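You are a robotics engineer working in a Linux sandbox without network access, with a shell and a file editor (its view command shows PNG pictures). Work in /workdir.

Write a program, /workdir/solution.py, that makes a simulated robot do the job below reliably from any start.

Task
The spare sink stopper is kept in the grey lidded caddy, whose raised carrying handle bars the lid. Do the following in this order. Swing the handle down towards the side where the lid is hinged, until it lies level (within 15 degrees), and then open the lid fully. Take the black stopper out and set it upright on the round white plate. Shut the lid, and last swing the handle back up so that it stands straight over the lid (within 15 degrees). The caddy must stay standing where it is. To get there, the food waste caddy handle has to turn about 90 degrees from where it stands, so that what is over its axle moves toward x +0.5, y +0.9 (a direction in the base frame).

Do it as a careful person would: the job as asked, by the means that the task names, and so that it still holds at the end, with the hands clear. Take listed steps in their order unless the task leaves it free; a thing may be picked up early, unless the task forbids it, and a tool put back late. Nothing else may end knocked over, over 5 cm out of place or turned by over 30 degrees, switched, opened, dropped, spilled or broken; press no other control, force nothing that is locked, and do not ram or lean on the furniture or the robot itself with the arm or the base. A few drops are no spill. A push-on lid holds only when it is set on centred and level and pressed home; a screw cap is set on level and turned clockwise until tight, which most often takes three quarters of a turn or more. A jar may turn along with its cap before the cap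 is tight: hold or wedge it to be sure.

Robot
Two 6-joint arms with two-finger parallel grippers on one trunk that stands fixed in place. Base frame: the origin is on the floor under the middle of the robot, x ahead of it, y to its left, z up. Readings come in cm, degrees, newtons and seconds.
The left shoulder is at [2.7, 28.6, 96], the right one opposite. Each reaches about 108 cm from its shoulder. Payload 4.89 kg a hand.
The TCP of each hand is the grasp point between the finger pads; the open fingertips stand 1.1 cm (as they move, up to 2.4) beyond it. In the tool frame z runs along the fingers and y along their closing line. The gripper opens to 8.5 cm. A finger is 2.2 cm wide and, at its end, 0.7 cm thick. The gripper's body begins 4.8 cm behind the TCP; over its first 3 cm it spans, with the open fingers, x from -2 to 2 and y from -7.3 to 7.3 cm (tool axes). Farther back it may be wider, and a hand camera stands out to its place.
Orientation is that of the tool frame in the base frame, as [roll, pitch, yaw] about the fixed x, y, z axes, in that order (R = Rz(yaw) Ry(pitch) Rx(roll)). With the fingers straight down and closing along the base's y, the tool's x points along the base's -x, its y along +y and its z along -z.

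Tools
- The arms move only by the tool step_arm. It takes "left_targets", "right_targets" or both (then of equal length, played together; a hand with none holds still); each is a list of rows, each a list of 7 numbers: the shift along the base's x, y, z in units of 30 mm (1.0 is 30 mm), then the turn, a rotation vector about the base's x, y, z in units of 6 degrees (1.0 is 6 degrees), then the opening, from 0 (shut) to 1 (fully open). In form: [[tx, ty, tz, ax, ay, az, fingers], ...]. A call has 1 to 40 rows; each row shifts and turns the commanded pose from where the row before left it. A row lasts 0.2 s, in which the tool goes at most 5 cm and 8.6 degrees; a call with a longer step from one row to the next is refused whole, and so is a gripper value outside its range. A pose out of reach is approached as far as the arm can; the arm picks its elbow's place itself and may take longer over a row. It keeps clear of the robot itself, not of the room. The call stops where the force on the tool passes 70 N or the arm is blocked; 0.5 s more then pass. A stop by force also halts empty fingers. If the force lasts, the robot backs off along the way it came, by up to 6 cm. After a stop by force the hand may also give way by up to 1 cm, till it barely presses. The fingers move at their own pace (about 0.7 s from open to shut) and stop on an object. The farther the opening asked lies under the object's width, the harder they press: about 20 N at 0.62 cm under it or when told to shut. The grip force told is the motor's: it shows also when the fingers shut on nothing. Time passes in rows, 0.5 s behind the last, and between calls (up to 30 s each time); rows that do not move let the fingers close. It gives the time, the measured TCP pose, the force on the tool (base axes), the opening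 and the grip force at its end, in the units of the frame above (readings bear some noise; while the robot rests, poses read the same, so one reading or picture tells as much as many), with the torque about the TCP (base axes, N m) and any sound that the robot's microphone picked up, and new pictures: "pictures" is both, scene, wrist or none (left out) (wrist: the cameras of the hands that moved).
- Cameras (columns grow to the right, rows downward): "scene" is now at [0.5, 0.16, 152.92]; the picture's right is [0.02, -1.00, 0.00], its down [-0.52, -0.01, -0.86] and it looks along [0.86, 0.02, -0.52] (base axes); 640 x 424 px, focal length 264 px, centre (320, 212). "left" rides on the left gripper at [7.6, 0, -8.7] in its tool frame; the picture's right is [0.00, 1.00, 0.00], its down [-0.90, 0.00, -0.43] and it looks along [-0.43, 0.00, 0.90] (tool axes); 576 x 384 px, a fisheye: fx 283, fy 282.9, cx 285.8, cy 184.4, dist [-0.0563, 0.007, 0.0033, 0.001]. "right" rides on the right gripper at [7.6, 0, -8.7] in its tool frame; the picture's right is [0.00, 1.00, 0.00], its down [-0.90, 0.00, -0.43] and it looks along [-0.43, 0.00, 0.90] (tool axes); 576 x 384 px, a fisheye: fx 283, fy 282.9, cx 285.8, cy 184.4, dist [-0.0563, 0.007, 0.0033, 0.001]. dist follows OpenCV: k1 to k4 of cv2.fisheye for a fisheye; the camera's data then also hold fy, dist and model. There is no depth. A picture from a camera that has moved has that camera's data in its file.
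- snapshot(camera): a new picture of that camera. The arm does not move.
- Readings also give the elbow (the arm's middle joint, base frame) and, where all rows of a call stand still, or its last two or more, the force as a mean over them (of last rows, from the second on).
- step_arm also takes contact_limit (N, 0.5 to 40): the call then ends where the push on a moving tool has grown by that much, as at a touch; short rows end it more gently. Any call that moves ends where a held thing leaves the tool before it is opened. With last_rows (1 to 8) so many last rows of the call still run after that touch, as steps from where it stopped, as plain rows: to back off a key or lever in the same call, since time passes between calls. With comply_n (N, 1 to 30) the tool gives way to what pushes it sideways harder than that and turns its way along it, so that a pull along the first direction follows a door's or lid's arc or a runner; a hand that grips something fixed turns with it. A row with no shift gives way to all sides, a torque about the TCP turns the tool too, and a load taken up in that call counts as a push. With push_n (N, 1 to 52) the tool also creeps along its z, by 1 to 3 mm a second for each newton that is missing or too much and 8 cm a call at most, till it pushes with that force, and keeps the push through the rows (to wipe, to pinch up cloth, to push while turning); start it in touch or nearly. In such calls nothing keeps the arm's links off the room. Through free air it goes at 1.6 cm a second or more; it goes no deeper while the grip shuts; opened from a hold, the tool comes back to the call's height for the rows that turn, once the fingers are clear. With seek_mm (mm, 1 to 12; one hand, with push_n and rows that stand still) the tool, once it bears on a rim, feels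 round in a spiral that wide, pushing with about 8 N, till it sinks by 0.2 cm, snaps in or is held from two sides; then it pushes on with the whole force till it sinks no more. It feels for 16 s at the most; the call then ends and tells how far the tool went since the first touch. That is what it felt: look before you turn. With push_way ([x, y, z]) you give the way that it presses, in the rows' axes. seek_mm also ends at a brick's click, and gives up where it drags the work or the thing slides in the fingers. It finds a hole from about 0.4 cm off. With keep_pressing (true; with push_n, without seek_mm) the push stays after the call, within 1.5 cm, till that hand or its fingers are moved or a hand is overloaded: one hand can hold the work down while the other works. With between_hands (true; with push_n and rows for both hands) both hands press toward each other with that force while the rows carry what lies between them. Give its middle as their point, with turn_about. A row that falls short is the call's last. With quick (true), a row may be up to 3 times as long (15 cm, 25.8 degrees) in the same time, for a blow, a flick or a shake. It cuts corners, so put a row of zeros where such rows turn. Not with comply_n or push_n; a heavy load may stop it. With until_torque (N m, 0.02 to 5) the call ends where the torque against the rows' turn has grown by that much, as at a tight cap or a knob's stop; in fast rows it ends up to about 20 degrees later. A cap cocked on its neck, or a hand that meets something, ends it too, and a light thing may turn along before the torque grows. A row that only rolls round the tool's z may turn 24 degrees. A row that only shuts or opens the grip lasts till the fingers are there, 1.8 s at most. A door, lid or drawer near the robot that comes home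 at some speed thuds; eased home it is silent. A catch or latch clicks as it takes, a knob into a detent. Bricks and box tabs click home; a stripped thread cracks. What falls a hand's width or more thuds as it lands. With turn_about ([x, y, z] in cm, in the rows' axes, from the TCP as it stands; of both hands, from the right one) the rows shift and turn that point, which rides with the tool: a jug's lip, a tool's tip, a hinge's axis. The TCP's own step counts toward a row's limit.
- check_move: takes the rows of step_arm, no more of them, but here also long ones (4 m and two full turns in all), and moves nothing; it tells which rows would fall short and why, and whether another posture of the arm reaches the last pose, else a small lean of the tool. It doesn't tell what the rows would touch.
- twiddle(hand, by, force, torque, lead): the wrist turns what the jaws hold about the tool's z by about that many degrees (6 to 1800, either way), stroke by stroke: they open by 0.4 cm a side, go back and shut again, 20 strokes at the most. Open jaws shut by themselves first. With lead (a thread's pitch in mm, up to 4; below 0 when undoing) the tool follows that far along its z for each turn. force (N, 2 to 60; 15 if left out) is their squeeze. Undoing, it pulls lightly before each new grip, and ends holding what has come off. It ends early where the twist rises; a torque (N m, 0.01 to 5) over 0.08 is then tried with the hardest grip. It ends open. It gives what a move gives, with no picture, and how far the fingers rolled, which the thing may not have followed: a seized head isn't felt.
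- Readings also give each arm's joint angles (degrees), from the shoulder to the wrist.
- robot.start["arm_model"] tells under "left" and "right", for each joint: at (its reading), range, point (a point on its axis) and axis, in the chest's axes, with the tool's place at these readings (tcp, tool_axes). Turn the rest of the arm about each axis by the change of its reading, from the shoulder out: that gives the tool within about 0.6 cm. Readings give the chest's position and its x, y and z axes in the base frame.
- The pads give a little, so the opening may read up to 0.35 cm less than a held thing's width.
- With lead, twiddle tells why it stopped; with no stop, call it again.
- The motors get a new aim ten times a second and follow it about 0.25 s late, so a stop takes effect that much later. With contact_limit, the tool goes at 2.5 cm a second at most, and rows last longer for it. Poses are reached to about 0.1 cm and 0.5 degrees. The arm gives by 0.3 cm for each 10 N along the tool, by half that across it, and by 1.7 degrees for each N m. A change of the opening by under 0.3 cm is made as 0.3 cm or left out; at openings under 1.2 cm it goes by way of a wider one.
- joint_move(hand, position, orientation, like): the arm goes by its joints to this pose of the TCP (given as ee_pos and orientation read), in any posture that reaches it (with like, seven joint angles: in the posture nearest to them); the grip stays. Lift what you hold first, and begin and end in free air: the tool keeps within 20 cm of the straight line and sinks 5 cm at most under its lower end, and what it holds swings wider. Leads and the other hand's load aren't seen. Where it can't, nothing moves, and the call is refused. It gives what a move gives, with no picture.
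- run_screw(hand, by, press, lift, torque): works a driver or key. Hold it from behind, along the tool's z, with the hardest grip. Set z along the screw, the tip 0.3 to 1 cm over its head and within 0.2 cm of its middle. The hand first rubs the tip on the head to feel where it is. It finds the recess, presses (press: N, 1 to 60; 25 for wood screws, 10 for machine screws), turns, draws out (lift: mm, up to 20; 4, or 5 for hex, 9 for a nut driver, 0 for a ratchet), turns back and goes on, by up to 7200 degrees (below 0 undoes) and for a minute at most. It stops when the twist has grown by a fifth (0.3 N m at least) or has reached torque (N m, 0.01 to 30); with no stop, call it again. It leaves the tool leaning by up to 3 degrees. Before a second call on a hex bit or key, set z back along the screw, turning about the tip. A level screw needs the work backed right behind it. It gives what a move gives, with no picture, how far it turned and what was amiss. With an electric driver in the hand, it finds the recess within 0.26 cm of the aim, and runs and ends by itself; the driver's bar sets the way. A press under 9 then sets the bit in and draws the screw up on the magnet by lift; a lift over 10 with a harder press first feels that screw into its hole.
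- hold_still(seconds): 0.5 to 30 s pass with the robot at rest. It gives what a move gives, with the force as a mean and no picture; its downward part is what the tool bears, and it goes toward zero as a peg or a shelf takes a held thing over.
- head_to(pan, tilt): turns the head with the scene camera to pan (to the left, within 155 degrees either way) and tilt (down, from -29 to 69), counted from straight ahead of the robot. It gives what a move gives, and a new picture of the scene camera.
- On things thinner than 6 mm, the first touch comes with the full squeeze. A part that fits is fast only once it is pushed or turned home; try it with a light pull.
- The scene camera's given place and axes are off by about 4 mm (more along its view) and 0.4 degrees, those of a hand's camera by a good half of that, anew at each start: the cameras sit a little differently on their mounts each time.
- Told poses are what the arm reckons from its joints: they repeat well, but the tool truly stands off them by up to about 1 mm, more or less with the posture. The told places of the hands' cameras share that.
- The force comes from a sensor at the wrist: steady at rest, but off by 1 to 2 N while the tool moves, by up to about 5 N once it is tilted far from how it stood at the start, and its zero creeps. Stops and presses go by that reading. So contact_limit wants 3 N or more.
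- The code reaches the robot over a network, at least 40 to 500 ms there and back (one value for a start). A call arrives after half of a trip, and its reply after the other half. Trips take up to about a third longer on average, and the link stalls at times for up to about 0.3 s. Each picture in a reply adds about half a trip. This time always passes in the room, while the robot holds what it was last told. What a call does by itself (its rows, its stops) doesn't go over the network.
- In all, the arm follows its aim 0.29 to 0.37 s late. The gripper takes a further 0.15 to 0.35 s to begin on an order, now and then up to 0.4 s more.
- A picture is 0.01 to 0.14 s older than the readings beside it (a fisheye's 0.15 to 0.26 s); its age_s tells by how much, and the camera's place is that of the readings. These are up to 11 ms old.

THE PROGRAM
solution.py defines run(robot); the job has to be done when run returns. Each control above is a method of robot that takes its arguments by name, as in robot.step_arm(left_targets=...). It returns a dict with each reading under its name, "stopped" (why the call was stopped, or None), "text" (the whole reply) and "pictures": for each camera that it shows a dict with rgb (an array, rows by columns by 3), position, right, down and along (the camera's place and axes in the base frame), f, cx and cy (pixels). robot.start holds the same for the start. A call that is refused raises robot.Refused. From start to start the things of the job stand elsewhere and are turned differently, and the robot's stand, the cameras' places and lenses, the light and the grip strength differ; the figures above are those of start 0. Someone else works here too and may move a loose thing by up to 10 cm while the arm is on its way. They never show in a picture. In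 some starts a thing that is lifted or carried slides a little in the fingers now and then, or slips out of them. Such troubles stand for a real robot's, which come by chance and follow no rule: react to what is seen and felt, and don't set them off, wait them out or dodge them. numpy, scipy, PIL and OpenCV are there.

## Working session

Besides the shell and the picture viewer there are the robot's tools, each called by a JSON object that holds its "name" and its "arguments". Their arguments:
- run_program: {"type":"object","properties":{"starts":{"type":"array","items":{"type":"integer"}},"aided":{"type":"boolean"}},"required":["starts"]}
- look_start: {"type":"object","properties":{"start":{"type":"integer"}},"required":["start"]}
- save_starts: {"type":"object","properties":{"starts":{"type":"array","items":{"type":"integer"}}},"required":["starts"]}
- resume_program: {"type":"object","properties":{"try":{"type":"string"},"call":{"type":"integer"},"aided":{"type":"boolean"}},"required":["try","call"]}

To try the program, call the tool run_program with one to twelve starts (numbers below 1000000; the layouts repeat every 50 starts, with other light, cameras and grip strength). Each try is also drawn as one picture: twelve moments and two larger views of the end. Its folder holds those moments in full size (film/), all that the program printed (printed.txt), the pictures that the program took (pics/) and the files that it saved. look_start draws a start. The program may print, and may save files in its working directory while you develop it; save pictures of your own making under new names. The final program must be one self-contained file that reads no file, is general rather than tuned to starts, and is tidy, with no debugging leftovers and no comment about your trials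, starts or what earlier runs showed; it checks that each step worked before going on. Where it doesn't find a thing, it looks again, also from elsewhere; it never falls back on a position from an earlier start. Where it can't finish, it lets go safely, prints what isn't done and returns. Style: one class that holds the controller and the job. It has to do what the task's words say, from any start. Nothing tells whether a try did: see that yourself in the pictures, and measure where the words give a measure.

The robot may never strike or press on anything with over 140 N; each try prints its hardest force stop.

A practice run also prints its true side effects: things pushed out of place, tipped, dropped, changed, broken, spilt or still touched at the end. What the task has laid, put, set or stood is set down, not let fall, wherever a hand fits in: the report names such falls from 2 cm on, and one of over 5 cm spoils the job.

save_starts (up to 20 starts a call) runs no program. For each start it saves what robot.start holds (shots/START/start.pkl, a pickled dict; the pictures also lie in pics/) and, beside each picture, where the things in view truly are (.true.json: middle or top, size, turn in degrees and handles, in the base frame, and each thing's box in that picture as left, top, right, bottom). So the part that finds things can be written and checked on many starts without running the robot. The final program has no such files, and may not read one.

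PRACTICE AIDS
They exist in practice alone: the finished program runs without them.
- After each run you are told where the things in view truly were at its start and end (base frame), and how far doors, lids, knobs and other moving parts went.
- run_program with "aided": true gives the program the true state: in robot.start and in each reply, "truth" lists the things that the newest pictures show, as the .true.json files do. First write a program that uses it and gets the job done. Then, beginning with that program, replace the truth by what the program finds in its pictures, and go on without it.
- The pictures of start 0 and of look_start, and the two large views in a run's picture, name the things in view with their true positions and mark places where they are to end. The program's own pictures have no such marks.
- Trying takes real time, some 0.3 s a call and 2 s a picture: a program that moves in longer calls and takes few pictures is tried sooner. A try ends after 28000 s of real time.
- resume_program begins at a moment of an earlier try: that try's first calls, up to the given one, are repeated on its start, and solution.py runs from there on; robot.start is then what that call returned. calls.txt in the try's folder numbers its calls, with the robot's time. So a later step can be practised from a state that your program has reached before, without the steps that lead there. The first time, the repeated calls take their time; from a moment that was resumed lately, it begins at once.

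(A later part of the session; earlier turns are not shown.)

```bash
cd /workdir; cat dev.py faults.py mk.py; diff job.py solution.py | head -150
```

```text
np.set_printoptions(suppress=True,linewidth=200,precision=2)
class Tap:
    def __init__(s,robot,log): s.r=robot; s.log=log; s.start=robot.start; s.Refused=robot.Refused; s.truth={}; s.note(robot.start); s.n=0
    def note(s,rep):
        t=rep.get('truth')
        if t:
            if isinstance(t,dict): t=t.get('things',t)
            for x in t: s.truth[x['name']]=x
    def __getattr__(s,name):
        f=getattr(s.r,name)
        def g(**kw):
            rep=f(**kw); s.note(rep); s.n+=1
            if name=='step_arm':
                h='left' if 'left_targets' in kw else 'right'
                snd=[l for l in rep['text'].split('\n') if 'heard' in l.lower()]
                s.log(f"#{s.n} t={rep['t']} {h} n={len(kw[h+'_targets'])} p={rep[h+'_ee_pos']} F={rep[h+'_contact_force']} w={rep[h+'_grip_width']}/{rep[h+'_finger_force']} q={[round(q) for q in rep[h+'_joint angles']]}",'STOP '+str(rep['stopped']) if rep['stopped'] else '',snd or '')
                if snd: print(f"#{s.n}",snd)
            return rep
        return g
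class Dev(CaddyJob):
    def __init__(s,robot):
        s.f=open('log.txt','w'); super().__init__(Tap(robot,s.log))
    def log(s,*a): print(*a,file=s.f,flush=True)
    def fit(s,*a):
        r=super().fit(*a); s.shares.append(round(float(r.share),2)); return r
    def track(s):
        s.shares=[]; ok=super().track(); T=s.robot.truth; e=''
        if 'food waste caddy handle' in T:
            h=T['food waste caddy handle']; e=f"err {(s.caddy[:3]+[0,0,16]-h['pivot'])@turn(Z,-30)} true {h['now']} {T['food waste caddy lid']['now']} {h['pivot']}"
        s.log('  track',ok,s.shares,s.caddy[:6],e); return ok
    def search_place(s,caddy,views,shifts,step,yaws):
        r=super().search_place(caddy,views,shifts,step,yaws)
        if len(views)>1: s.log('  place',r[0][:4],round(r[1],2))
        return r
    def find_round(s,score,views,around,half,step,height,least):
        c=super().find_round(score,views,around,half,step,height,-9)
        sc=round(float(s.visible_mean(score(views,c[None,None]))[0]),2)
        t=s.robot.truth.get('side plate' if 'plate' in score.__name__ else 'sink stopper',{})
        s.log('  round',score.__name__,c,sc,t.get('centre'),t.get('yaw'),t.get('tilt'))
        return c if sc>least else None
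    def spot_stopper(s,*a):
        ok=super().spot_stopper(*a); s.log('  stopper',ok,s.stopper); return ok
    def choose_attitude(s,point,*a):
        super().choose_attitude(point,*a); s.log('  attitude',s.attitude,round(s.room(point,s.attitude),2))
import builtins
def print(*a,**k):
    if a and a[0]=='Done:': return
    builtins.print(*a,**k)
def run(robot):
    Dev(robot).run()

class Faulty(Dev):
    def __init__(s,robot):
        super().__init__(robot); s.fault=FAULTS.get(tuple(robot.start['left_ee_pos']),''); s.armed=True; s.ncarry=0
        print('fault',s.fault)
    def fire(s,name):
        if s.armed and s.fault==name:
            s.armed=False; s.log('FAULT',name); return True
    def drop(s):
        s.robot.step_arm(right_targets=[[0,0,0,0,0,0,0.2]]*4)
        s.reading=s.robot.step_arm(right_targets=[[0,0,0,0,0,0,0]]*4)
    def carry(s,poses,*A,**K):
        s.ncarry+=1
        if not s.armed or s.opening['right']: return super().move('right',poses,*A,**K)
        if s.ncarry==1 and s.fire('drop_low'):
            s.step('right',poses[:1],pace=2); s.drop(); poses=poses[1:]
        if s.ncarry==1 and s.fire('drop_high'):
            s.step('right',poses,pace=2); s.drop(); poses=poses[-1:]
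        if s.ncarry==2:
            p,R=s.pose('right')
            if s.fire('drop_way'):
                s.step('right',poses[:1],pace=2); s.drop(); poses=poses[1:]
            for nm,fr in (('drop_rim',0.45),('drop_inner',0.2),('drop_outer',0.65)):
                if s.fire(nm):
                    s.step('right',[(p+(poses[0][0]-p)*fr,R)],pace=2); s.drop()
            if s.fire('drop_edge'):
                a,b=poses[0][0],poses[1][0]; f=max(0,1-9/gap(a,b))
                s.step('right',[poses[0],(a+(b-a)*f,poses[1][1])],pace=2); s.drop(); poses=poses[1:]
            if s.fire('drop_plate'):
                s.step('right',poses,pace=2); s.drop(); poses=poses[1:]
        if not s.armed: s.reading=dict(s.reading,right_grip_width=0.4,right_finger_force=20)
        super().move('right',poses,*A,**K)
    def turn_over(s):
        s.armed=False; print('turn over',s.robot.truth.get('sink stopper',{}).get('centre')); super().turn_over()
    def touch_down(s,point):
        if not s.holding():
            for nm,o in (('miss_a',(3,0,0)),('miss_b',(-1,-3,0))):
                if s.fire(nm): point=point+o
        elif s.fire('set_off'):
            point=point+(4,3,0)
        elif s.fire('set_far'):
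            point=point+(3,-7,0)
        super().touch_down(point)
    def engage(s,pose):
        if s.caddy[HANDLE]>45 and s.caddy[LID]<45 and s.fire('late'):
            s.move('left',[pose],contact_limit=10); s.caddy[:3]+=[2,2,0]; s.check_unmoved()
        super().engage(pose)
    def take_stopper(s):
        if s.fire('plate+'): s.plate=s.plate+[7,7,0]
        if s.fire('plate-'): s.plate=s.plate+[-7,-7,0]
        if s.fire('plate_far'): s.plate=s.plate+[16,-6,0]
        super().take_stopper()
    def swing_handle(s,goal):
        if s.fire('caddy'): s.caddy[:3]+=[-5,4,0]
        super().swing_handle(goal)
    def swing_lid(s,goal):
        if s.fire('caddy_lid'): s.caddy[:3]+=[-3,-3,0]
        super().swing_lid(goal)
    def move(s,hand,poses,*a,**k):
        if hand=='right' and s.holding(): return s.carry(poses,*a,**k)
        if hand=='left' and len(poses)==20 and s.fire('handle_half'):
            super().move(hand,poses[:11],*a,**k); raise RuntimeError('injected')
        if hand=='left' and len(poses)>30 and s.fire('lid_half'):
            super().move(hand,poses[:42],*a,**k); raise RuntimeError('injected')
        if hand=='left' and len(poses)>30 and s.fire('lid_low'):
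            super().move(hand,poses[:24],*a,**k); raise RuntimeError('injected')
        super().move(hand,poses,*a,**k)
    def find_caddy(s,views):
        if s.fault=='blind' and s.armed:
            s.armed=False; return False
        return super().find_caddy(views)
    def find_plate(s,views):
        if s.fault=='blind':
            for v in views: v.grey=v.grey*0+100
        super().find_plate(views)
def run(robot):
    Faulty(robot).run()
import sys,pickle
F={}
for a in sys.argv[1:]:
    s,n=a.split(':'); F[tuple(pickle.load(open(f'shots/{s}/start.pkl','rb'))['left_ee_pos'])]=n
open('solution.py','w').write(open('job.py').read()+open('dev.py').read()+f'\nFAULTS={F!r}\n'+open('faults.py').read())
876a877,1007
> 
> 
> np.set_printoptions(suppress=True,linewidth=200,precision=2)
> class Tap:
>     def __init__(s,robot,log): s.r=robot; s.log=log; s.start=robot.start; s.Refused=robot.Refused; s.truth={}; s.note(robot.start); s.n=0
>     def note(s,rep):
>         t=rep.get('truth')
>         if t:
>             if isinstance(t,dict): t=t.get('things',t)
>             for x in t: s.truth[x['name']]=x
>     def __getattr__(s,name):
>         f=getattr(s.r,name)
>         def g(**kw):
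>             rep=f(**kw); s.note(rep); s.n+=1
>             if name=='step_arm':
>                 h='left' if 'left_targets' in kw else 'right'
>                 snd=[l for l in rep['text'].split('\n') if 'heard' in l.lower()]
>                 s.log(f"#{s.n} t={rep['t']} {h} n={len(kw[h+'_targets'])} p={rep[h+'_ee_pos']} F={rep[h+'_contact_force']} w={rep[h+'_grip_width']}/{rep[h+'_finger_force']} q={[round(q) for q in rep[h+'_joint angles']]}",'STOP '+str(rep['stopped']) if rep['stopped'] else '',snd or '')
>                 if snd: print(f"#{s.n}",snd)
>             return rep
>         return g
> class Dev(CaddyJob):
>     def __init__(s,robot):
>         s.f=open('log.txt','w'); super().__init__(Tap(robot,s.log))
>     def log(s,*a): print(*a,file=s.f,flush=True)
>     def fit(s,*a):
>         r=super().fit(*a); s.shares.append(round(float(r.share),2)); return r
>     def track(s):
>         s.shares=[]; ok=super().track(); T=s.robot.truth; e=''
>         if 'food waste caddy handle' in T:
>             h=T['food waste caddy handle']; e=f"err {(s.caddy[:3]+[0,0,16]-h['pivot'])@turn(Z,-30)} true {h['now']} {T['food waste caddy lid']['now']} {h['pivot']}"
>         s.log('  track',ok,s.shares,s.caddy[:6],e); return ok
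>     def search_place(s,caddy,views,shifts,step,yaws):
>         r=super().search_place(caddy,views,shifts,step,yaws)
>         if len(views)>1: s.log('  place',r[0][:4],round(r[1],2))
>         return r
>     def find_round(s,score,views,around,half,step,height,least):
>         c=super().find_round(score,views,around,half,step,height,-9)
>         sc=round(float(s.visible_mean(score(views,c[None,None]))[0]),2)
>         t=s.robot.truth.get('side plate' if 'plate' in score.__name__ else 'sink stopper',{})
>         s.log('  round',score.__name__,c,sc,t.get('centre'),t.get('yaw'),t.get('tilt'))
>         return c if sc>least else None
>     def spot_stopper(s,*a):
>         ok=super().spot_stopper(*a); s.log('  stopper',ok,s.stopper); return ok
>     def choose_attitude(s,point,*a):
>         super().choose_attitude(point,*a); s.log('  attitude',s.attitude,round(s.room(point,s.attitude),2))
> import builtins
> def print(*a,**k):
>     if a and a[0]=='Done:': return
>     builtins.print(*a,**k)
> def run(robot):
>     Dev(robot).run()
> 
> FAULTS={(36.8, 12.59, 140.98): 'drop_way', (32.54, 21.18, 140.92): 'drop_way', (35.23, 16.24, 140.91): 'drop_outer', (34.97, 16.92, 140.88): 'drop_way', (30.72, 23.7, 140.93): 'drop_way', (35.71, 15.16, 140.93): 'drop_outer', (33.04, 20.32, 140.92): 'drop_way', (34.58, 17.63, 140.96): 'drop_way'}
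> 
> class Faulty(Dev):
>     def __init__(s,robot):
>         super().__init__(robot); s.fault=FAULTS.get(tuple(robot.start['left_ee_pos']),''); s.armed=True; s.ncarry=0
>         print('fault',s.fault)
>     def fire(s,name):
>         if s.armed and s.fault==name:
>             s.armed=False; s.log('FAULT',name); return True
>     def drop(s):
>         s.robot.step_arm(right_targets=[[0,0,0,0,0,0,0.2]]*4)
>         s.reading=s.robot.step_arm(right_targets=[[0,0,0,0,0,0,0]]*4)
>     def carry(s,poses,*A,**K):
>         s.ncarry+=1
>         if not s.armed or s.opening['right']: return super().move('right',poses,*A,**K)
>         if s.ncarry==1 and s.fire('drop_low'):
>             s.step('right',poses[:1],pace=2); s.drop(); poses=poses[1:]
>         if s.ncarry==1 and s.fire('drop_high'):
>             s.step('right',poses,pace=2); s.drop(); poses=poses[-1:]
>         if s.ncarry==2:
>             p,R=s.pose('right')
>             if s.fire('drop_way'):
>                 s.step('right',poses[:1],pace=2); s.drop(); poses=poses[1:]
>             for nm,fr in (('drop_rim',0.45),('drop_inner',0.2),('drop_outer',0.65)):
>                 if s.fire(nm):
>                     s.step('right',[(p+(poses[0][0]-p)*fr,R)],pace=2); s.drop()
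>             if s.fire('drop_edge'):
>                 a,b=poses[0][0],poses[1][0]; f=max(0,1-9/gap(a,b))
>                 s.step('right',[poses[0],(a+(b-a)*f,poses[1][1])],pace=2); s.drop(); poses=poses[1:]
>             if s.fire('drop_plate'):
>                 s.step('right',poses,pace=2); s.drop(); poses=poses[1:]
>         if not s.armed: s.reading=dict(s.reading,right_grip_width=0.4,right_finger_force=20)
>         super().move('right',poses,*A,**K)
>     def turn_over(s):
>         s.armed=False; print('turn over',s.robot.truth.get('sink stopper',{}).get('centre')); super().turn_over()
>     def touch_down(s,point):
>         if not s.holding():
>             for nm,o in (('miss_a',(3,0,0)),('miss_b',(-1,-3,0))):
>                 if s.fire(nm): point=point+o
>         elif s.fire('set_off'):
>             point=point+(4,3,0)
>         elif s.fire('set_far'):
>             point=point+(3,-7,0)
>         super().touch_down(point)
>     def engage(s,pose):
>         if s.caddy[HANDLE]>45 and s.caddy[LID]<45 and s.fire('late'):
>             s.move('left',[pose],contact_limit=10); s.caddy[:3]+=[2,2,0]; s.check_unmoved()
>         super().engage(pose)
>     def take_stopper(s):
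>         if s.fire('plate+'): s.plate=s.plate+[7,7,0]
>         if s.fire('plate-'): s.plate=s.plate+[-7,-7,0]
>         if s.fire('plate_far'): s.plate=s.plate+[16,-6,0]
>         super().take_stopper()
>     def swing_handle(s,goal):
>         if s.fire('caddy'): s.caddy[:3]+=[-5,4,0]
>         super().swing_handle(goal)
>     def swing_lid(s,goal):
>         if s.fire('caddy_lid'): s.caddy[:3]+=[-3,-3,0]
>         super().swing_lid(goal)
>     def move(s,hand,poses,*a,**k):
>         if hand=='right' and s.holding(): return s.carry(poses,*a,**k)
>         if hand=='left' and len(poses)==20 and s.fire('handle_half'):
>             super().move(hand,poses[:11],*a,**k); raise RuntimeError('injected')
>         if hand=='left' and len(poses)>30 and s.fire('lid_half'):
>             super().move(hand,poses[:42],*a,**k); raise RuntimeError('injected')
>         if hand=='left' and len(poses)>30 and s.fire('lid_low'):
>             super().move(hand,poses[:24],*a,**k); raise RuntimeError('injected')
>         super().move(hand,poses,*a,**k)
>     def find_caddy(s,views):
>         if s.fault=='blind' and s.armed:
>             s.armed=False; return False
>         return super().find_caddy(views)
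>     def find_plate(s,views):
>         if s.fault=='blind':
>             for v in views: v.grey=v.grey*0+100
>         super().find_plate(views)
> def run(robot):
>     Faulty(robot).run()
```

```bash
cd /workdir; sed -n 330,612p job.py
```

```text
        for part, (origin, axes) in zip(self.parts, frames):
            if part is pale:
                continue
            points, normals = self.silhouette(part, (eye - origin) @ axes, spacing)
            shows = points[:, 2] > 2
            points, normals = points @ axes.T + origin, normals @ axes.T
            for other, (at, turned) in zip(self.parts, frames):
                if other is not part:
                    beside = points + 0.03 * normals
                    met = self.entry(other, (eye - at) @ turned, (beside - at) @ turned)
                    stands_out = other is pale or part.joint == HANDLE != other.joint
                    shows &= met > 1 if stands_out else np.isinf(met)
            pieces.append((points[shows], normals[shows], np.full(shows.sum(), part.joint or YAW)))
        return [np.concatenate(column) for column in zip(*pieces)]

    # -------------------------------------------------------- finding the caddy

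    @staticmethod
    def remounted(view, caddy):
        """The left camera's view, corrected for how the camera sits on its mount."""
        shift, twist = caddy[MOUNT].reshape(2, 3) @ view.axes
        axes = view.axes @ Rotation.from_rotvec(twist, degrees=True).as_matrix().T
        return SimpleNamespace(**{**vars(view), "eye": view.eye + shift, "axes": axes})

    def search_place(self, caddy, views, shifts, step, yaws):
        """The best of the shifted and turned caddies, and its score."""
        best, best_score = caddy, -np.inf
        for yaw in yaws:
            guess = caddy.copy()
            guess[YAW] += yaw
            scores = 0
            for view in views:
                points, normals, _ = self.outline(guess, view.eye, 1.5)
                found = self.contrast(view, points + shifts[:, None], 0.65 * step * normals, 0.25)
                scores = scores + np.nan_to_num(np.maximum(found, -0.5)).mean(1) / len(views)
            if scores.max() > best_score:
                guess[PLACE] += shifts[scores.argmax()]
                best, best_score = guess, scores.max()
        return best, best_score

    def search_angle(self, caddy, view, joint):
        """The caddy with the handle or lid at the angle that the view bears out best."""
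        def score(guess):
            points, normals, _ = self.outline(guess, view.eye, 1.0)
            return np.nansum(np.maximum(self.contrast(view, points, 0.3 * normals, 0.25), 0) - 0.25)

        low, high = TRAVEL[joint]
        guesses = np.tile(caddy, ((high - low) // 2 + 1, 1))
        guesses[:, joint] = range(low, high + 1, 2)
        return max(guesses, key=score)

    def edge_offsets(self, view, points, normals, reach):
        """For each point the way to the nearest clear edge in pixels, and that edge's strength."""
        pixel = np.linalg.norm(points - view.eye, axis=1) / view.focal[0]
        offsets = np.arange(-reach - 1.5, reach + 1.6, 0.5)
        grey = self.brightness(
            view, points[:, None] + normals[:, None] * np.outer(pixel, offsets)[..., None])
        slope = grey[:, 4:] - grey[:, :-4]
        seen = np.isfinite(slope[:, slope.shape[1] // 2])
        strength = np.nan_to_num(2 * slope / (grey[:, 4:] + grey[:, :-4]))[:, 1:-1]
        slope, offsets = np.nan_to_num(slope), offsets[3:-3]
        before, here, after = slope[:, :-2], slope[:, 1:-1], slope[:, 2:]
        strength *= (here >= before) & (here > after)
        merit = np.minimum(strength, 0.15 + 0.2 * strength) * (1 - 0.5 * (offsets / reach) ** 2)
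        bend = np.minimum(before - 2 * here + after, -1e-6)
        peak = offsets + np.clip((before - after) / bend, -1, 1) / 4
        best = np.arange(len(points)), merit.argmax(1)
        return peak[best], np.where(seen, strength[best], np.nan), pixel

    def fit(self, caddy, picture, slack):
        """Draws a guess of the caddy onto the picture's edges, as an iterated Kalman update.

        `slack` is how far the caddy may have slid unnoticed since the last picture.
        """
        drift = np.array([slack, slack, 0.02, 3 * slack, 20, 20] + [0] * 6)
        prior = np.linalg.inv(self.covariance + np.diag(drift ** 2))
        for reach in (8, 8, 6, 6, 5, 4, 4, 3, 3, 3):
            view = self.remounted(picture, caddy)
            points, normals, joints = self.outline(caddy, view.eye)
            offsets, strengths, pixel = self.edge_offsets(view, points, normals, reach)
            origin, axes = self.frame(caddy)

            def moment(about):
                return np.radians(np.cross(points - about, normals))

            swings = [(joints == joint) * (moment(origin + axes @ pivot) @ -axes[:, 0])
                      for joint, pivot in PIVOTS.items()]
            slopes = np.column_stack([normals, moment(origin) @ Z, *swings, -normals @ view.axes.T,
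                                      -moment(view.eye) @ view.axes.T]) / pixel[:, None]
            weights = np.clip((np.nan_to_num(strengths) - 0.03) / 0.07, 0, 1) / 6
            weights /= (1 + (offsets / (0.3 * reach)) ** 2) ** 2
            information = prior + slopes.T @ (slopes * weights[:, None])
            pull = slopes.T @ (weights * offsets) + prior @ (self.caddy - caddy)
            caddy = caddy + np.linalg.solve(information, pull)
        matched = np.sum((np.abs(offsets) < 1.5) & (strengths > 0.04))
        return SimpleNamespace(caddy=caddy, covariance=np.linalg.inv(information),
                               share=matched / max(np.isfinite(strengths).sum(), 100))

    def track(self):
        """Updates the estimate from the left camera; tells whether the caddy was recognised."""
        picture = self.look("left")
        view = self.remounted(picture, self.caddy)
        near, far = (2.4, 0.4, range(-6, 7, 2), 0.04), (12, 0.8, range(-24, 25, 4), 5)
        for half, step, yaws, slack in (near, far):
            guess, _ = self.search_place(self.caddy, [view], grid(half, half, step), step, yaws)
            best = self.fit(guess, picture, slack)
            for joint in (LID, HANDLE):
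                other = self.fit(self.search_angle(best.caddy, view, joint), picture, slack)
                best = max(best, other, key=lambda fit: fit.share)
            if best.share > CADDY_FITS:
                self.caddy, self.covariance = best.caddy, best.covariance
                return True
        return False

    def loosen(self):
        """Notes that the caddy may have been nudged."""
        self.covariance[[0, 1, YAW], [0, 1, YAW]] += 1, 1, 9

    def check_unmoved(self):
        """Looks from afar whether the caddy still stands where it was measured."""
        views = [self.look("scene"), self.look("right")]
        _, here = self.search_place(self.caddy, views, grid(1.2, 1.2, 0.6), 0.8, (0,))
        moved, there = self.search_place(
            self.caddy, views, grid(12, 12, 0.8), 0.8, range(-12, 13, 6))
        if there > max(here + 0.16, CADDY_FOUND) and gap(moved, self.caddy) > 1.5:
            self.caddy = moved
            self.loosen()
            raise RuntimeError("the caddy has been moved")

    def viewpoint(self, name):
        """The tool's pose that puts its camera at a viewpoint, with the fingers over the camera."""
        eye, target = np.array(VIEWPOINTS[name], float)
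        along = (target - eye) / np.linalg.norm(target - eye)
        right = np.cross(Z, along) / np.linalg.norm(np.cross(Z, along))
        axes = np.c_[right, np.cross(along, right), along] @ CAMERA_AXES
        return self.in_base(eye - axes @ CAMERA_PLACE, axes)

    def survey(self, first):
        """Measures the caddy, its handle and its lid; from other viewpoints too if need be."""
        for name in dict.fromkeys((first, "side", "wide", "top")):
            self.move("left", [self.viewpoint(name)], FULL_OPENING)
            if self.track():
                return
        raise RuntimeError("the caddy is not recognised")

    def find_caddy(self, views):
        """Searches the counter for the shut caddy; tells whether it was found."""
        guess = np.zeros(12)
        guess[PLACE] = COUNTER_MIDDLE
        guess[YAW] = np.degrees(np.arctan2(SWING[1], SWING[0])) - 90
        counter = grid(*COUNTER_HALF, 1.2)
        guess, _ = self.search_place(guess, views, counter, 1.2, range(-60, 61, 10))
        self.caddy, score = self.search_place(guess, views, grid(2, 2, 0.7), 0.7, range(-9, 10, 3))
        self.covariance = np.diag(np.array([2, 2, 0.3, 5, 5, 5] + [0.25] * 6) ** 2)
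        return score > CADDY_FOUND

    # ------------------------------------------- finding the plate and the stopper

    def find_round(self, score, view, around, half, step, heights, least):
        """The centre of the best round thing near a point, or None if it scores too little."""
        centre = np.r_[around[:2], self.caddy[PLACE][2]]
        for shifts in (grid(*half, step, heights), grid(step, step, step / 4)):
            centres = centre + shifts
            scores = self.visible_mean(score(view, centres[:, None]))
            centre = centres[scores.argmax()]
        return centre if scores.max() > least else None

    def plate_score(self, view, centres):
        """A faint, clean edge all round the rim, with nothing busy inside."""
        out = directions(np.arange(0, 360, 7.5))
        along = np.cross(Z, out)
        edge = self.contrast(view, centres + 9.9 * out, -0.5 * out, 0.06)
        ragged = np.abs(self.contrast(view, centres + 9.9 * out, 0.5 * along, 0.12))
        busy = np.abs(self.contrast(view, centres + 7.4 * out, out + along, 0.4))
        return np.maximum(edge, -0.4 * edge) - ragged - np.nan_to_num(busy)

    def stopper_score(self, view, centres):
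        """A dark ring, much brighter outside and a little brighter on the dome within."""
        out = directions(np.arange(0, 360, 9))
        outer = self.contrast(view, centres + 4.6 * out, 0.4 * out, 0.4)
        inner = self.contrast(view, centres + 3.8 * out + 0.3 * Z, -0.35 * out, 0.15)
        return 0.75 * np.maximum(outer, -0.5) + 0.25 * np.maximum(inner, -0.5)

    def spot_plate(self, view, around, half, least):
        """Updates the plate's place if it is seen; tells whether it was."""
        centre = self.find_round(self.plate_score, view, around, half, 0.8, (PLATE_RIM,), least)
        if centre is not None:
            self.plate = centre
        return centre is not None

    def find_plate(self, views):
        """Searches the counter for the plate, in these views and then all round."""
        for view in chain(views, chain.from_iterable(self.look_around())):
            if self.spot_plate(view, COUNTER_MIDDLE, COUNTER_HALF, PLATE_FOUND):
                return
        raise RuntimeError("the plate is not seen")

    def spot_stopper(self, around, half, fin=None):
        """Updates the stopper's place and its fin's direction if the right camera sees it.

        `fin` is the direction seen just before, if any. Without a fin it lies upside down, and
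        is out of reach if that is in the caddy.
        """
        view, least = self.look("right"), STOPPER_FOUND
        if self.within_caddy(around):
            around, half, least = self.caddy[PLACE], 6, STOPPER_IN_SHADE
        centre = self.find_round(
            self.stopper_score, view, around, (half, half), 0.4, STOPPER_HEIGHTS, least)
        if centre is None:
            return False
        angles = np.arange(0, 180, 3)
        along = directions(angles)[:, None, None]
        marks = np.linspace(-1.2, 1.2, 25)
        patch = along * marks[::2, None, None] + np.cross(Z, along) * marks[:, None]
        grey = np.log(self.brightness(view, centre + 1.3 * Z + patch))
        ridge = np.median(2 * grey[..., 3:-3] - grey[..., 6:] - grey[..., :-6], axis=1)
        strength = np.nan_to_num(np.sqrt(np.mean(ridge ** 2, 1)))
        if strength.max() > FIN_FOUND:
            fin = angles[strength.argmax()]
        if fin is None and self.within_caddy(centre):
            return False
        self.stopper = SimpleNamespace(place=centre, fin=fin)
        return True

    # ---------------------------------------------------------- handle and lid

    def handle_pose(self, angle, back=0.0):
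        """Fingers astride the near end of the crossbar, lagging so that they clear the lid."""
        lag = np.sign(angle) * np.interp(abs(angle), [0, 45, 75, 94], [0, 5, 20, 35])
        axes = turn(X, lag - angle) @ turn(Y, -30) @ FINGERS_DOWN
        bar = PIVOTS[HANDLE] + turn(X, -angle) @ [-10.4, 0, HANDLE_RADIUS]
        return self.in_base(bar - (0.8 + back) * axes[:, 2], axes)

    def lid_pose(self, angle, back=0.0, hook=0.1):
        """The lower finger's corner under the tab, and farther in once the lid clears the rim."""
        axes = turn(X, max(angle - 12, 0) / 10 - angle) @ turn(Z, -60) @ turn(X, -98)
        depth = np.interp(angle, [4.5, 7], [hook, 1.3]) - back
        corner = PIVOTS[LID] + turn(X, -angle) @ [0.5, depth - 19.35, 0]
        return self.in_base(corner - axes @ [-1.1, 1.5, FINGERTIP], axes)

    def engage(self, pose):
        """Brings the left fingers gently to the handle or lid, looking before and after."""
        self.check_unmoved()
        self.loosen()
        self.move("left", [pose], contact_limit=10)
        self.check_unmoved()

    def swing_handle(self, goal):
        start = np.clip(self.caddy[HANDLE], -92, 92)

        def opening(angle):
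            return np.interp(abs(angle), [45, 75], [4.2, 3.2])

        def waiting(angle):
            place, axes = self.handle_pose(angle, 7)
            return [(place + 8 * abs(np.sin(np.radians(angle))) * Z, axes), (place, axes)]

        self.move("left", waiting(start), opening(start))
        self.engage(self.handle_pose(start))
        self.caddy[HANDLE] = goal
        self.grip("left", 2.2)
        self.move("left", [self.handle_pose(angle) for angle in np.linspace(start, goal, 20)])
        self.grip("left", opening(goal))
        self.move("left", waiting(goal + 2)[::-1], pace=1.5)
        self.lift_left(30)

    def swing_lid(self, goal):
        """The lid rides on the lower finger, which comes and goes 2.5 degrees under it."""
        start = np.clip(self.caddy[LID], *TRAVEL[LID]) - 2.5

        def waiting(angle):
            if angle > 45:
                return [self.lid_pose(angle, 6)]
            place, axes = self.lid_pose(angle, 5)
            return [(place + 5 * Z, axes), self.lid_pose(angle, 3)]

        arc = np.r_[np.arange(-2, 8, 0.5), np.arange(8, 104, 4), np.arange(104, 108, 1)]
        arc = arc[arc > start] if goal > start else arc[arc < start][::-1]
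        self.move("left", waiting(start), 3.0)
        self.engage(self.lid_pose(start))
        self.caddy[LID] = goal
        hook = 0.1 if goal > start else -0.05
        way = [self.lid_pose(angle, hook=hook) for angle in (*arc, goal - 2.5)]
```

{"name": "run_program", "arguments": {"starts": [3,15,14,17,22,28,7,8], "aided": true}}

```text
start 3: the program ran to its end; ended at 223 s after 104 calls; force stops 0; side effects: none; picture: runs/026_start3/film.png
truly, at the start (base frame, cm): food waste caddy handle middle [67.0, 5.0, 116.9], turned to 0.0 degrees (shut -94.0, open 94.0); food waste caddy lid middle [67.0, 4.9, 111.0], turned to -0.0 degrees (shut 0.0, open 108.0); side plate middle [50.7, -38.4, 92.5], turned -164.0 degrees
truly, at the end (base frame, cm): food waste caddy handle middle [67.0, 5.0, 116.9], turned to -0.5 degrees (shut -94.0, open 94.0); food waste caddy lid middle [66.9, 4.9, 111.0], turned to -0.0 degrees (shut 0.0, open 108.0); sink stopper middle [50.7, -37.4, 93.1], turned -65.0 degrees; side plate middle [50.7, -38.4, 92.5], turned -164.0 degrees; food waste caddy middle [67.0, 4.9, 100.9], turned -30.0 degrees
truly, parts that move: food waste caddy handle turns from -94 (shut) to 94 (open) degrees: 0 at the start, -94 to 0 on the way, -0.5 at the end; food waste caddy lid turns from 0 (shut) to 108 (open) degrees: -0 at the start, -0 to 108 on the way, -0 at the end; spray bottle trigger turns from 0 (shut) to 20 (open) degrees: -0 at the start, -0 to -0 on the way, -0 at the end; kettle lid turns from 0 (shut) to 82 (open) degrees: -0 at the start, -0 to -0 on the way, -0 at the end; kettle switch turns from 0 (shut) to 14 (open) degrees: 0 at the start, 0 to 0 on the way, 0 at the end
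fault drop_way
#46 ['heard: thud']
Setback: the stopper slipped out of the fingers

start 15: the program ran to its end; ended at 294 s after 127 calls; force stops 0; side effects: none; picture: runs/026_start15/film.png
truly, at the start (base frame, cm): food waste caddy handle middle [62.0, 15.0, 116.9], turned to 0.0 degrees (shut -94.0, open 94.0); food waste caddy lid middle [62.0, 14.9, 111.0], turned to -0.0 degrees (shut 0.0, open 108.0); side plate middle [49.8, -27.3, 92.5], turned 94.0 degrees
truly, at the end (base frame, cm): food waste caddy handle middle [62.0, 14.9, 116.9], turned to -0.1 degrees (shut -94.0, open 94.0); food waste caddy lid middle [61.9, 14.8, 111.0], turned to -0.0 degrees (shut 0.0, open 108.0); sink stopper middle [49.3, -27.3, 93.1], turned -64.0 degrees; side plate middle [49.8, -27.3, 92.5], turned 94.0 degrees; food waste caddy middle [61.9, 14.9, 100.9], turned -30.0 degrees
truly, parts that move: food waste caddy handle turns from -94 (shut) to 94 (open) degrees: 0 at the start, -94 to 0 on the way, -0.1 at the end; food waste caddy lid turns from 0 (shut) to 108 (open) degrees: -0 at the start, -0 to 108 on the way, -0 at the end; kettle lid turns from 0 (shut) to 82 (open) degrees: -0 at the start, -0 to -0 on the way, -0 at the end; spray bottle trigger turns from 0 (shut) to 20 (open) degrees: -0 at the start, -0 to -0 on the way, -0 at the end; kettle switch turns from 0 (shut) to 14 (open) degrees: 0 at the start, 0 to 0 on the way, 0 at the end; right base cupboard door turns from 0 (shut) to 108 (open) degrees: 0 at the start, 0 to 0 on the way, 0 at the end
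fault drop_way
#46 ['heard: thud']
Setback: the stopper slipped out of the fingers
turn over [55.6, -5.6, 101.3]

start 14: the program ran to its end; ended at 269 s after 127 calls; force stops 0; side effects: none; picture: runs/026_start14/film.png
truly, at the start (base frame, cm): food waste caddy handle middle [67.0, 10.0, 116.9], turned to 0.0 degrees (shut -94.0, open 94.0); food waste caddy lid middle [67.0, 9.9, 111.0], turned to -0.0 degrees (shut 0.0, open 108.0); side plate middle [54.8, -34.2, 92.5], turned -110.0 degrees
truly, at the end (base frame, cm): food waste caddy handle middle [67.1, 10.0, 116.9], turned to -0.9 degrees (shut -94.0, open 94.0); food waste caddy lid middle [66.9, 9.8, 111.0], turned to -0.0 degrees (shut 0.0, open 108.0); sink stopper middle [55.3, -33.7, 93.1], turned 115.0 degrees; side plate middle [54.8, -34.2, 92.5], turned -110.0 degrees; food waste caddy middle [67.0, 9.9, 100.9], turned -30.0 degrees
truly, parts that move: food waste caddy handle turns from -94 (shut) to 94 (open) degrees: 0 at the start, -94 to 0 on the way, -0.9 at the end; food waste caddy lid turns from 0 (shut) to 108 (open) degrees: -0 at the start, -0 to 108 on the way, -0 at the end; spray bottle trigger turns from 0 (shut) to 20 (open) degrees: -0 at the start, -0 to -0 on the way, -0 at the end; kettle lid turns from 0 (shut) to 82 (open) degrees: -0 at the start, -0 to -0 on the way, -0 at the end; kettle switch turns from 0 (shut) to 14 (open) degrees: 0 at the start, 0 to 0 on the way, 0 at the end; right base cupboard door turns from 0 (shut) to 108 (open) degrees: 0 at the start, 0 to 0 on the way, 0 at the end
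fault drop_outer
#46 ['heard: thud']
Setback: the stopper slipped out of the fingers
turn over [62.0, -9.3, 101.4]

start 17: the program ran to its end; ended at 226 s after 100 calls; force stops 0; side effects: none; picture: runs/026_start17/film.png
truly, at the start (base frame, cm): food waste caddy handle middle [67.0, 10.0, 116.9], turned to 0.0 degrees (shut -94.0, open 94.0); food waste caddy lid middle [66.9, 9.9, 111.0], turned to -0.0 degrees (shut 0.0, open 108.0); side plate middle [67.7, -17.8, 92.5], turned -2.0 degrees
truly, at the end (base frame, cm): food waste caddy handle middle [67.0, 10.0, 116.9], turned to -0.3 degrees (shut -94.0, open 94.0); food waste caddy lid middle [66.9, 9.9, 111.0], turned to -0.0 degrees (shut 0.0, open 108.0); sink stopper middle [67.0, -17.2, 93.1], turned -66.0 degrees; side plate middle [67.7, -17.8, 92.5], turned -2.0 degrees; food waste caddy middle [66.9, 9.9, 100.9], turned -30.0 degrees
truly, parts that move: food waste caddy handle turns from -94 (shut) to 94 (open) degrees: 0 at the start, -94 to 0 on the way, -0.3 at the end; food waste caddy lid turns from 0 (shut) to 108 (open) degrees: -0 at the start, -0 to 108 on the way, -0 at the end; spray bottle trigger turns from 0 (shut) to 20 (open) degrees: -0 at the start, -0 to -0 on the way, -0 at the end; kettle lid turns from 0 (shut) to 82 (open) degrees: -0 at the start, -0 to -0 on the way, -0 at the end; kettle switch turns from 0 (shut) to 14 (open) degrees: 0 at the start, 0 to 0 on the way, 0 at the end
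fault drop_way
#46 ['heard: thud']
Setback: the stopper slipped out of the fingers

start 22: the program ran to its end; ended at 251 s after 100 calls; force stops 0; side effects: none; picture: runs/026_start22/film.png
truly, at the start (base frame, cm): food waste caddy handle middle [67.0, 15.0, 116.9], turned to 0.0 degrees (shut -94.0, open 94.0); food waste caddy lid middle [67.0, 14.9, 111.0], turned to -0.0 degrees (shut 0.0, open 108.0); side plate middle [71.3, -14.7, 92.5], turned 107.0 degrees
truly, at the end (base frame, cm): food waste caddy handle middle [67.0, 14.9, 116.9], turned to 0.2 degrees (shut -94.0, open 94.0); food waste caddy lid middle [66.9, 14.9, 111.0], turned to -0.0 degrees (shut 0.0, open 108.0); sink stopper middle [71.4, -14.7, 93.1], turned -65.0 degrees; side plate middle [70.8, -14.7, 92.5], turned 101.0 degrees; food waste caddy middle [67.0, 14.9, 100.9], turned -30.0 degrees
truly, parts that move: food waste caddy handle turns from -94 (shut) to 94 (open) degrees: 0 at the start, -94 to 0.2 on the way, 0.2 at the end; food waste caddy lid turns from 0 (shut) to 108 (open) degrees: -0 at the start, -0 to 108 on the way, -0 at the end; spray bottle trigger turns from 0 (shut) to 20 (open) degrees: -0 at the start, -0 to -0 on the way, -0 at the end; kettle lid turns from 0 (shut) to 82 (open) degrees: -0 at the start, -0 to -0 on the way, -0 at the end; kettle switch turns from 0 (shut) to 14 (open) degrees: 0 at the start, 0 to 0 on the way, 0 at the end
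fault drop_way
#46 ['heard: thud']
Setback: the stopper slipped out of the fingers

start 28: the program ran to its end; ended at 277 s after 134 calls; force stops 0; side effects: stopper tipped; stopper was dropped, not set down; picture: runs/026_start28/film.png
truly, at the start (base frame, cm): food waste caddy handle middle [62.0, 5.0, 116.9], turned to 0.0 degrees (shut -94.0, open 94.0); food waste caddy lid middle [62.0, 4.9, 111.0], turned to -0.0 degrees (shut 0.0, open 108.0); side plate middle [59.9, -29.0, 92.5], turned 4.0 degrees
truly, at the end (base frame, cm): food waste caddy handle middle [66.7, 13.2, 106.8], turned to -94.0 degrees (shut -94.0, open 94.0); food waste caddy lid middle [68.5, 16.4, 119.4], turned to 108.0 degrees (shut 0.0, open 108.0); sink stopper middle [75.0, -3.9, 92.4], turned -24.0 degrees; side plate middle [59.9, -29.0, 92.5], turned 4.0 degrees; food waste caddy middle [62.0, 5.1, 100.9], turned -30.0 degrees; kettle lid middle [93.8, -19.8, 113.0], turned to -0.0 degrees (shut 0.0, open 82.0); kettle switch middle [82.8, -19.4, 95.3], turned to 0.0 degrees (shut 0.0, open 14.0); kettle middle [92.3, -22.2, 102.9], turned -120.0 degrees; spray bottle trigger middle [101.2, 11.9, 114.0], turned to -0.0 degrees (shut 0.0, open 20.0); spray bottle middle [102.5, 8.5, 105.0], turned -70.0 degrees; kettle base middle [93.9, -19.5, 92.6], turned -120.0 degrees; mug middle [101.5, -3.5, 96.2], turned 180.0 degrees; washing up bowl middle [91.5, 33.5, 99.0], turned -90.0 degrees; kettle base plug middle [108.8, -32.0, 106.0], turned -90.0 degrees
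truly, parts that move: food waste caddy handle turns from -94 (shut) to 94 (open) degrees: 0 at the start, -94 to 0 on the way, -94 at the end; food waste caddy lid turns from 0 (shut) to 108 (open) degrees: -0 at the start, -0 to 108 on the way, 108 at the end; spray bottle trigger turns from 0 (shut) to 20 (open) degrees: -0 at the start, -0 to -0 on the way, -0 at the end; kettle lid turns from 0 (shut) to 82 (open) degrees: -0 at the start, -0 to -0 on the way, -0 at the end; kettle switch turns from 0 (shut) to 14 (open) degrees: 0 at the start, 0 to 0 on the way, 0 at the end
fault drop_outer
#46 ['heard: thud']
Setback: the stopper slipped out of the fingers
Setback: the fingers missed the stopper
Setback: the fingers missed the stopper
Setback: the fingers missed the stopper
Setback: the fingers missed the stopper
Setback: the fingers missed the stopper
Setback: the fingers missed the stopper
Setback: the fingers missed the stopper
Giving up, as it did not work in 8 tries. Not done: set the stopper on the plate; shut the lid; swing the handle up

start 7: the program ran to its end; ended at 228 s after 100 calls; force stops 0; side effects: none; picture: runs/026_start7/film.png
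truly, at the start (base frame, cm): food waste caddy handle middle [57.0, 10.0, 116.9], turned to 0.0 degrees (shut -94.0, open 94.0); food waste caddy lid middle [57.0, 9.9, 111.0], turned to -0.0 degrees (shut 0.0, open 108.0); side plate middle [44.9, -27.7, 92.5], turned -158.0 degrees
truly, at the end (base frame, cm): food waste caddy handle middle [57.0, 9.9, 116.9], turned to 0.2 degrees (shut -94.0, open 94.0); food waste caddy lid middle [56.9, 9.9, 111.0], turned to -0.0 degrees (shut 0.0, open 108.0); sink stopper middle [44.8, -26.9, 93.1], turned -65.0 degrees; side plate middle [44.9, -27.7, 92.5], turned -158.0 degrees; food waste caddy middle [57.0, 10.0, 100.9], turned -30.0 degrees
truly, parts that move: food waste caddy handle turns from -94 (shut) to 94 (open) degrees: 0 at the start, -94 to 0.2 on the way, 0.2 at the end; food waste caddy lid turns from 0 (shut) to 108 (open) degrees: -0 at the start, -0 to 108 on the way, -0 at the end; spray bottle trigger turns from 0 (shut) to 20 (open) degrees: -0 at the start, -0 to -0 on the way, -0 at the end; kettle lid turns from 0 (shut) to 82 (open) degrees: -0 at the start, -0 to -0 on the way, -0 at the end; kettle switch turns from 0 (shut) to 14 (open) degrees: 0 at the start, 0 to 0 on the way, 0 at the end
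fault drop_way
#46 ['heard: thud']
Setback: the stopper slipped out of the fingers

start 8: the program ran to its end; ended at 224 s after 102 calls; force stops 0; side effects: none; picture: runs/026_start8/film.png
truly, at the start (base frame, cm): food waste caddy handle middle [62.0, 5.0, 116.9], turned to 0.0 degrees (shut -94.0, open 94.0); food waste caddy lid middle [62.0, 4.9, 111.0], turned to -0.0 degrees (shut 0.0, open 108.0); side plate middle [48.6, -31.6, 92.5], turned 47.0 degrees
truly, at the end (base frame, cm): food waste caddy handle middle [62.0, 5.0, 116.9], turned to -0.4 degrees (shut -94.0, open 94.0); food waste caddy lid middle [61.9, 4.8, 111.0], turned to -0.0 degrees (shut 0.0, open 108.0); sink stopper middle [48.0, -31.4, 93.1], turned -65.0 degrees; side plate middle [48.6, -31.6, 92.5], turned 47.0 degrees; food waste caddy middle [62.0, 4.9, 100.9], turned -30.0 degrees
truly, parts that move: food waste caddy handle turns from -94 (shut) to 94 (open) degrees: 0 at the start, -94 to 0 on the way, -0.4 at the end; food waste caddy lid turns from 0 (shut) to 108 (open) degrees: -0 at the start, -0 to 108 on the way, -0 at the end; spray bottle trigger turns from 0 (shut) to 20 (open) degrees: -0 at the start, -0 to -0 on the way, -0 at the end; kettle lid turns from 0 (shut) to 82 (open) degrees: -0 at the start, -0 to -0 on the way, -0 at the end; kettle switch turns from 0 (shut) to 14 (open) degrees: 0 at the start, 0 to 0 on the way, 0 at the end; right base cupboard door turns from 0 (shut) to 108 (open) degrees: 0 at the start, 0 to 0 on the way, 0 at the end
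fault drop_way
#46 ['heard: thud']
Setback: the stopper slipped out of the fingers
```

```bash
cd /workdir; sed -n '/FAULT/,$p' runs/026_start28/log.txt | cut -c1-220 | head -70; ls runs/026_start28/pics | tail -40
```

```text
FAULT drop_outer
#45 t=103.8 right n=7 p=[60.7, -8.5, 117.02] F=[0.5, -0.6, 0.6] w=0.39/39.9 q=[20, 11, 0, 78, 103, 92, -89]  
#46 t=105.8 right n=4 p=[60.7, -8.49, 117.03] F=[0.5, -0.5, 1.1] w=1.68/0.1 q=[20, 11, 0, 78, 103, 92, -89]  ['heard: thud']
#47 t=107.8 right n=4 p=[60.69, -8.49, 117.03] F=[0.5, -0.7, 1.2] w=0.0/35.4 q=[20, 11, 0, 78, 103, 92, -89]  
#48 t=111.5 right n=14 p=[59.93, -28.63, 104.16] F=[0.7, 0.0, 0.9] w=0.0/34.7 q=[2, 8, 0, 97, 107, 94, -114]  
#49 t=113.9 right n=5 p=[59.93, -28.63, 104.16] F=[0.6, 0.1, 0.8] w=2.5/0.0 q=[2, 8, 0, 97, 106, 93, -114]  
#50 t=116.1 right n=7 p=[59.36, -28.59, 117.04] F=[1.0, -1.4, 0.4] w=2.5/0.0 q=[2, -2, 0, 94, 107, 94, -113]  
#51 t=117.1 left n=1 p=[41.93, 28.15, 131.75] F=[1.2, 0.7, 0.4] w=8.46/0.1 q=[-10, -28, 0, 92, 84, 74, -37]  
#52 t=118.7 right n=1 p=[59.31, -28.53, 117.03] F=[0.8, -1.5, 0.7] w=4.02/0.0 q=[4, -2, 0, 94, 109, 98, -112]  
  round stopper_score [ 72.41 -44.88  93.65] 0.26 [75.1, -4.2, 92.5] -23.0 167
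  stopper False namespace(place=array([ 60.01, -28.78, 101.77]), fin=np.int64(96))
#54 t=123.0 right n=12 p=[61.44, 5.1, 117.06] F=[0.6, -0.9, 1.1] w=4.02/0.1 q=[33, 25, 0, 60, 98, 99, -82]  
  round stopper_score [64.23 -0.04 93.65] 0.27 [75.1, -4.2, 92.5] -23.0 167
  stopper False namespace(place=array([ 60.01, -28.78, 101.77]), fin=np.int64(96))
#56 t=125.8 right n=8 p=[60.01, -17.33, 117.13] F=[0.2, -0.2, 0.2] w=4.02/0.0 q=[15, 5, 0, 86, 106, 99, -100]  
  round stopper_score [74.21 -4.91 93.65] 0.73 [75.1, -4.2, 92.5] -23.0 167
  stopper True namespace(place=array([74.21, -4.91, 93.65]), fin=None)
  attitude [-30.   0.   0.] -2.96
#58 t=130.2 right n=14 p=[73.93, -4.95, 109.17] F=[0.4, 0.0, 0.7] w=8.27/0.1 q=[19, 36, 0, 51, 92, 90, -132]  
  round stopper_score [74.91 -3.91 92.05] 0.71 [75.1, -4.2, 92.5] -23.0 167
  stopper True namespace(place=array([74.91, -3.91, 92.05]), fin=None)
  attitude [-30.   0.   0.] -2.85
#60 t=132.3 right n=4 p=[74.97, -3.98, 104.13] F=[0.5, -0.4, 0.6] w=8.27/0.0 q=[19, 42, 0, 47, 89, 90, -131]  
  round stopper_score [74.91 -3.81 92.05] 0.74 [75.1, -4.2, 92.5] -23.0 167
  stopper True namespace(place=array([74.91, -3.81, 92.05]), fin=np.int64(132))
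#62 t=134.9 right n=2 p=[74.88, -3.87, 101.93] F=[0.1, 0.0, 2.4] w=8.27/0.0 q=[19, 42, 0, 50, 92, 90, -131] STOP stopped in row 2 (right hand): the force on the tool changed by as much as was asked; the commanded pose no
#63 t=137.8 right n=5 p=[74.98, -3.89, 101.91] F=[0.4, 0.0, 0.2] w=0.0/32.7 q=[19, 42, 0, 50, 92, 90, -131]  
#64 t=140.2 right n=5 p=[74.98, -3.89, 101.91] F=[0.0, 0.2, 0.1] w=2.5/0.2 q=[19, 42, 0, 50, 92, 90, -131]  
#65 t=142.8 right n=9 p=[74.41, -4.05, 117.02] F=[0.8, -0.6, 0.6] w=2.5/0.1 q=[19, 33, 0, 48, 94, 90, -131]  
#66 t=143.8 left n=1 p=[41.93, 28.15, 131.75] F=[0.7, 0.5, -0.8] w=8.46/0.0 q=[-10, -28, 0, 92, 84, 74, -37]  
#67 t=145.8 right n=6 p=[74.25, -3.77, 117.03] F=[1.4, -0.5, 1.0] w=4.02/0.1 q=[22, 33, 0, 48, 96, 99, -93]  
  round stopper_score [75.21 -4.01 92.05] 0.7 [75.1, -4.2, 92.5] -23.0 167
  stopper True namespace(place=array([75.21, -4.01, 92.05]), fin=None)
  attitude [-30.   0.   0.] -2.54
#69 t=150.0 right n=10 p=[75.0, -4.04, 109.21] F=[0.4, -0.6, 0.5] w=8.27/0.0 q=[19, 38, 0, 47, 91, 90, -131]  
  round stopper_score [75.01 -4.01 92.05] 0.73 [75.1, -4.2, 92.5] -23.0 167
  stopper True namespace(place=array([75.01, -4.01, 92.05]), fin=None)
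  attitude [-30.   0.   0.] -2.72
#71 t=152.1 right n=4 p=[75.05, -3.97, 104.15] F=[0.3, -0.2, 0.7] w=8.27/0.2 q=[19, 42, 0, 47, 89, 90, -131]  
  round stopper_score [74.81 -3.91 92.05] 0.72 [75.1, -4.2, 92.5] -23.0 167
  stopper True namespace(place=array([74.81, -3.91, 92.05]), fin=np.int64(174))
#73 t=154.8 right n=3 p=[74.93, -3.95, 101.92] F=[0.6, 0.3, 1.0] w=8.27/0.1 q=[19, 42, 0, 50, 92, 90, -131] STOP stopped in row 2 (right hand): the force on the tool changed by as much as was asked; the commanded pose no
#74 t=157.4 right n=5 p=[74.93, -3.99, 101.94] F=[-0.1, -0.4, 0.5] w=0.0/34.8 q=[19, 42, 0, 50, 92, 90, -131]  
#75 t=159.6 right n=5 p=[74.93, -3.99, 101.94] F=[0.0, -0.4, 0.4] w=2.5/0.0 q=[19, 42, 0, 50, 92, 90, -131]  
#76 t=162.2 right n=9 p=[74.39, -4.24, 116.99] F=[0.6, -1.3, 0.5] w=2.5/0.0 q=[19, 32, 0, 49, 95, 90, -131]  
#77 t=163.2 left n=1 p=[41.93, 28.15, 131.75] F=[0.6, 0.5, -0.9] w=8.46/0.0 q=[-10, -28, 0, 92, 84, 74, -37]  
#78 t=165.2 right n=6 p=[74.12, -3.71, 117.11] F=[0.6, -1.3, 1.0] w=4.02/0.0 q=[22, 33, 0, 48, 95, 98, -93]  
  round stopper_score [75.21 -4.01 92.05] 0.73 [75.1, -4.2, 92.5] -23.0 167
  stopper True namespace(place=array([75.21, -4.01, 92.05]), fin=np.int64(138))
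  attitude [-75.  -4. -12.] -0.82
#80 t=169.5 right n=8 p=[75.52, -4.2, 109.16] F=[-0.6, -0.1, 0.7] w=3.0/0.0 q=[17, 51, 0, 22, 66, 86, -89]  
  round stopper_score [75.01 -3.71 92.05] 0.66 [75.1, -4.2, 92.5] -23.0 167
  stopper True namespace(place=array([75.01, -3.71, 92.05]), fin=np.int64(138))
  attitude [-75.  -4. -12.] -1.15
#82 t=172.3 right n=4 p=[75.51, -3.68, 104.07] F=[-0.2, 0.2, 0.2] w=3.0/0.1 q=[18, 56, 0, 20, 64, 86, -88]  
  round stopper_score [74.91 -3.81 92.05] 0.64 [75.1, -4.2, 92.5] -23.0 167
  stopper True namespace(place=array([74.91, -3.81, 92.05]), fin=np.int64(99))
#84 t=176.0 right n=2 p=[75.49, -3.84, 98.07] F=[-0.1, 0.7, 0.4] w=3.0/0.0 q=[18, 53, 0, 34, 75, 86, -88]  
#85 t=178.6 right n=19 p=[75.47, -3.83, 96.12] F=[0.0, 1.6, 0.8] w=3.0/0.0 q=[18, 53, 0, 37, 78, 86, -88] STOP stopped in row 9 (right hand): the force on the tool changed by as much as was asked; the commanded pose now 
#86 t=181.2 right n=5 p=[75.47, -3.83, 96.13] F=[0.3, 1.3, -0.2] w=0.0/35.4 q=[18, 53, 0, 37, 78, 86, -88]  
#87 t=183.4 right n=5 p=[75.47, -3.83, 96.13] F=[0.0, 1.1, -0.3] w=2.5/0.0 q=[18, 53, 0, 37, 78, 86, -88]  
#88 t=186.7 right n=12 p=[74.98, -4.05, 117.12] F=[0.3, -0.4, 0.9] w=2.5/0.1 q=[17, 45, 0, 22, 70, 85, -88]  
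#89 t=187.7 left n=1 p=[41.92, 28.13, 131.74] F=[1.0, 0.7, -0.6] w=8.46/0.1 q=[-10, -28, 0, 92, 84, 74, -37]  
#90 t=189.2 right n=3 p=[74.17, -3.7, 117.02] F=[0.3, -1.2, 0.9] w=4.02/0.0 q=[22, 33, 0, 48, 95, 99, -93]  
  round stopper_score [75.21 -3.91 92.05] 0.73 [75.1, -4.0, 92.4] -23.0 180
  stopper True namespace(place=array([75.21, -3.91, 92.05]), fin=np.int64(117))
  attitude [-75.  -4. -12.] -0.87
#92 t=193.6 right n=8 p=[75.56, -4.1, 109.22] F=[-1.0, 0.1, 1.0] w=3.0/0.0 q=[17, 51, 0, 22, 67, 85, -88]  
  round stopper_score [74.91 -3.81 92.05] 0.68 [75.1, -4.0, 92.4] -23.0 180
  stopper True namespace(place=array([74.91, -3.81, 92.05]), fin=np.int64(48))
076_right.json
076_right.png
078_right.json
078_right.png
087_right.json
087_right.png
089_right.json
089_right.png
091_right.json
091_right.png
100_right.json
100_right.png
102_right.json
102_right.png
105_right.json
105_right.png
114_right.json
114_right.png
117_right.json
117_right.png
119_right.json
119_right.png
128_right.json
128_right.png
131_right.json
131_right.png
133_right.json
133_right.png
140_right.json
140_right.png
142_right.json
142_right.png
144_right.json
144_right.png
153_right.json
153_right.png
156_right.json
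156_right.png
158_right.json
158_right.png
```

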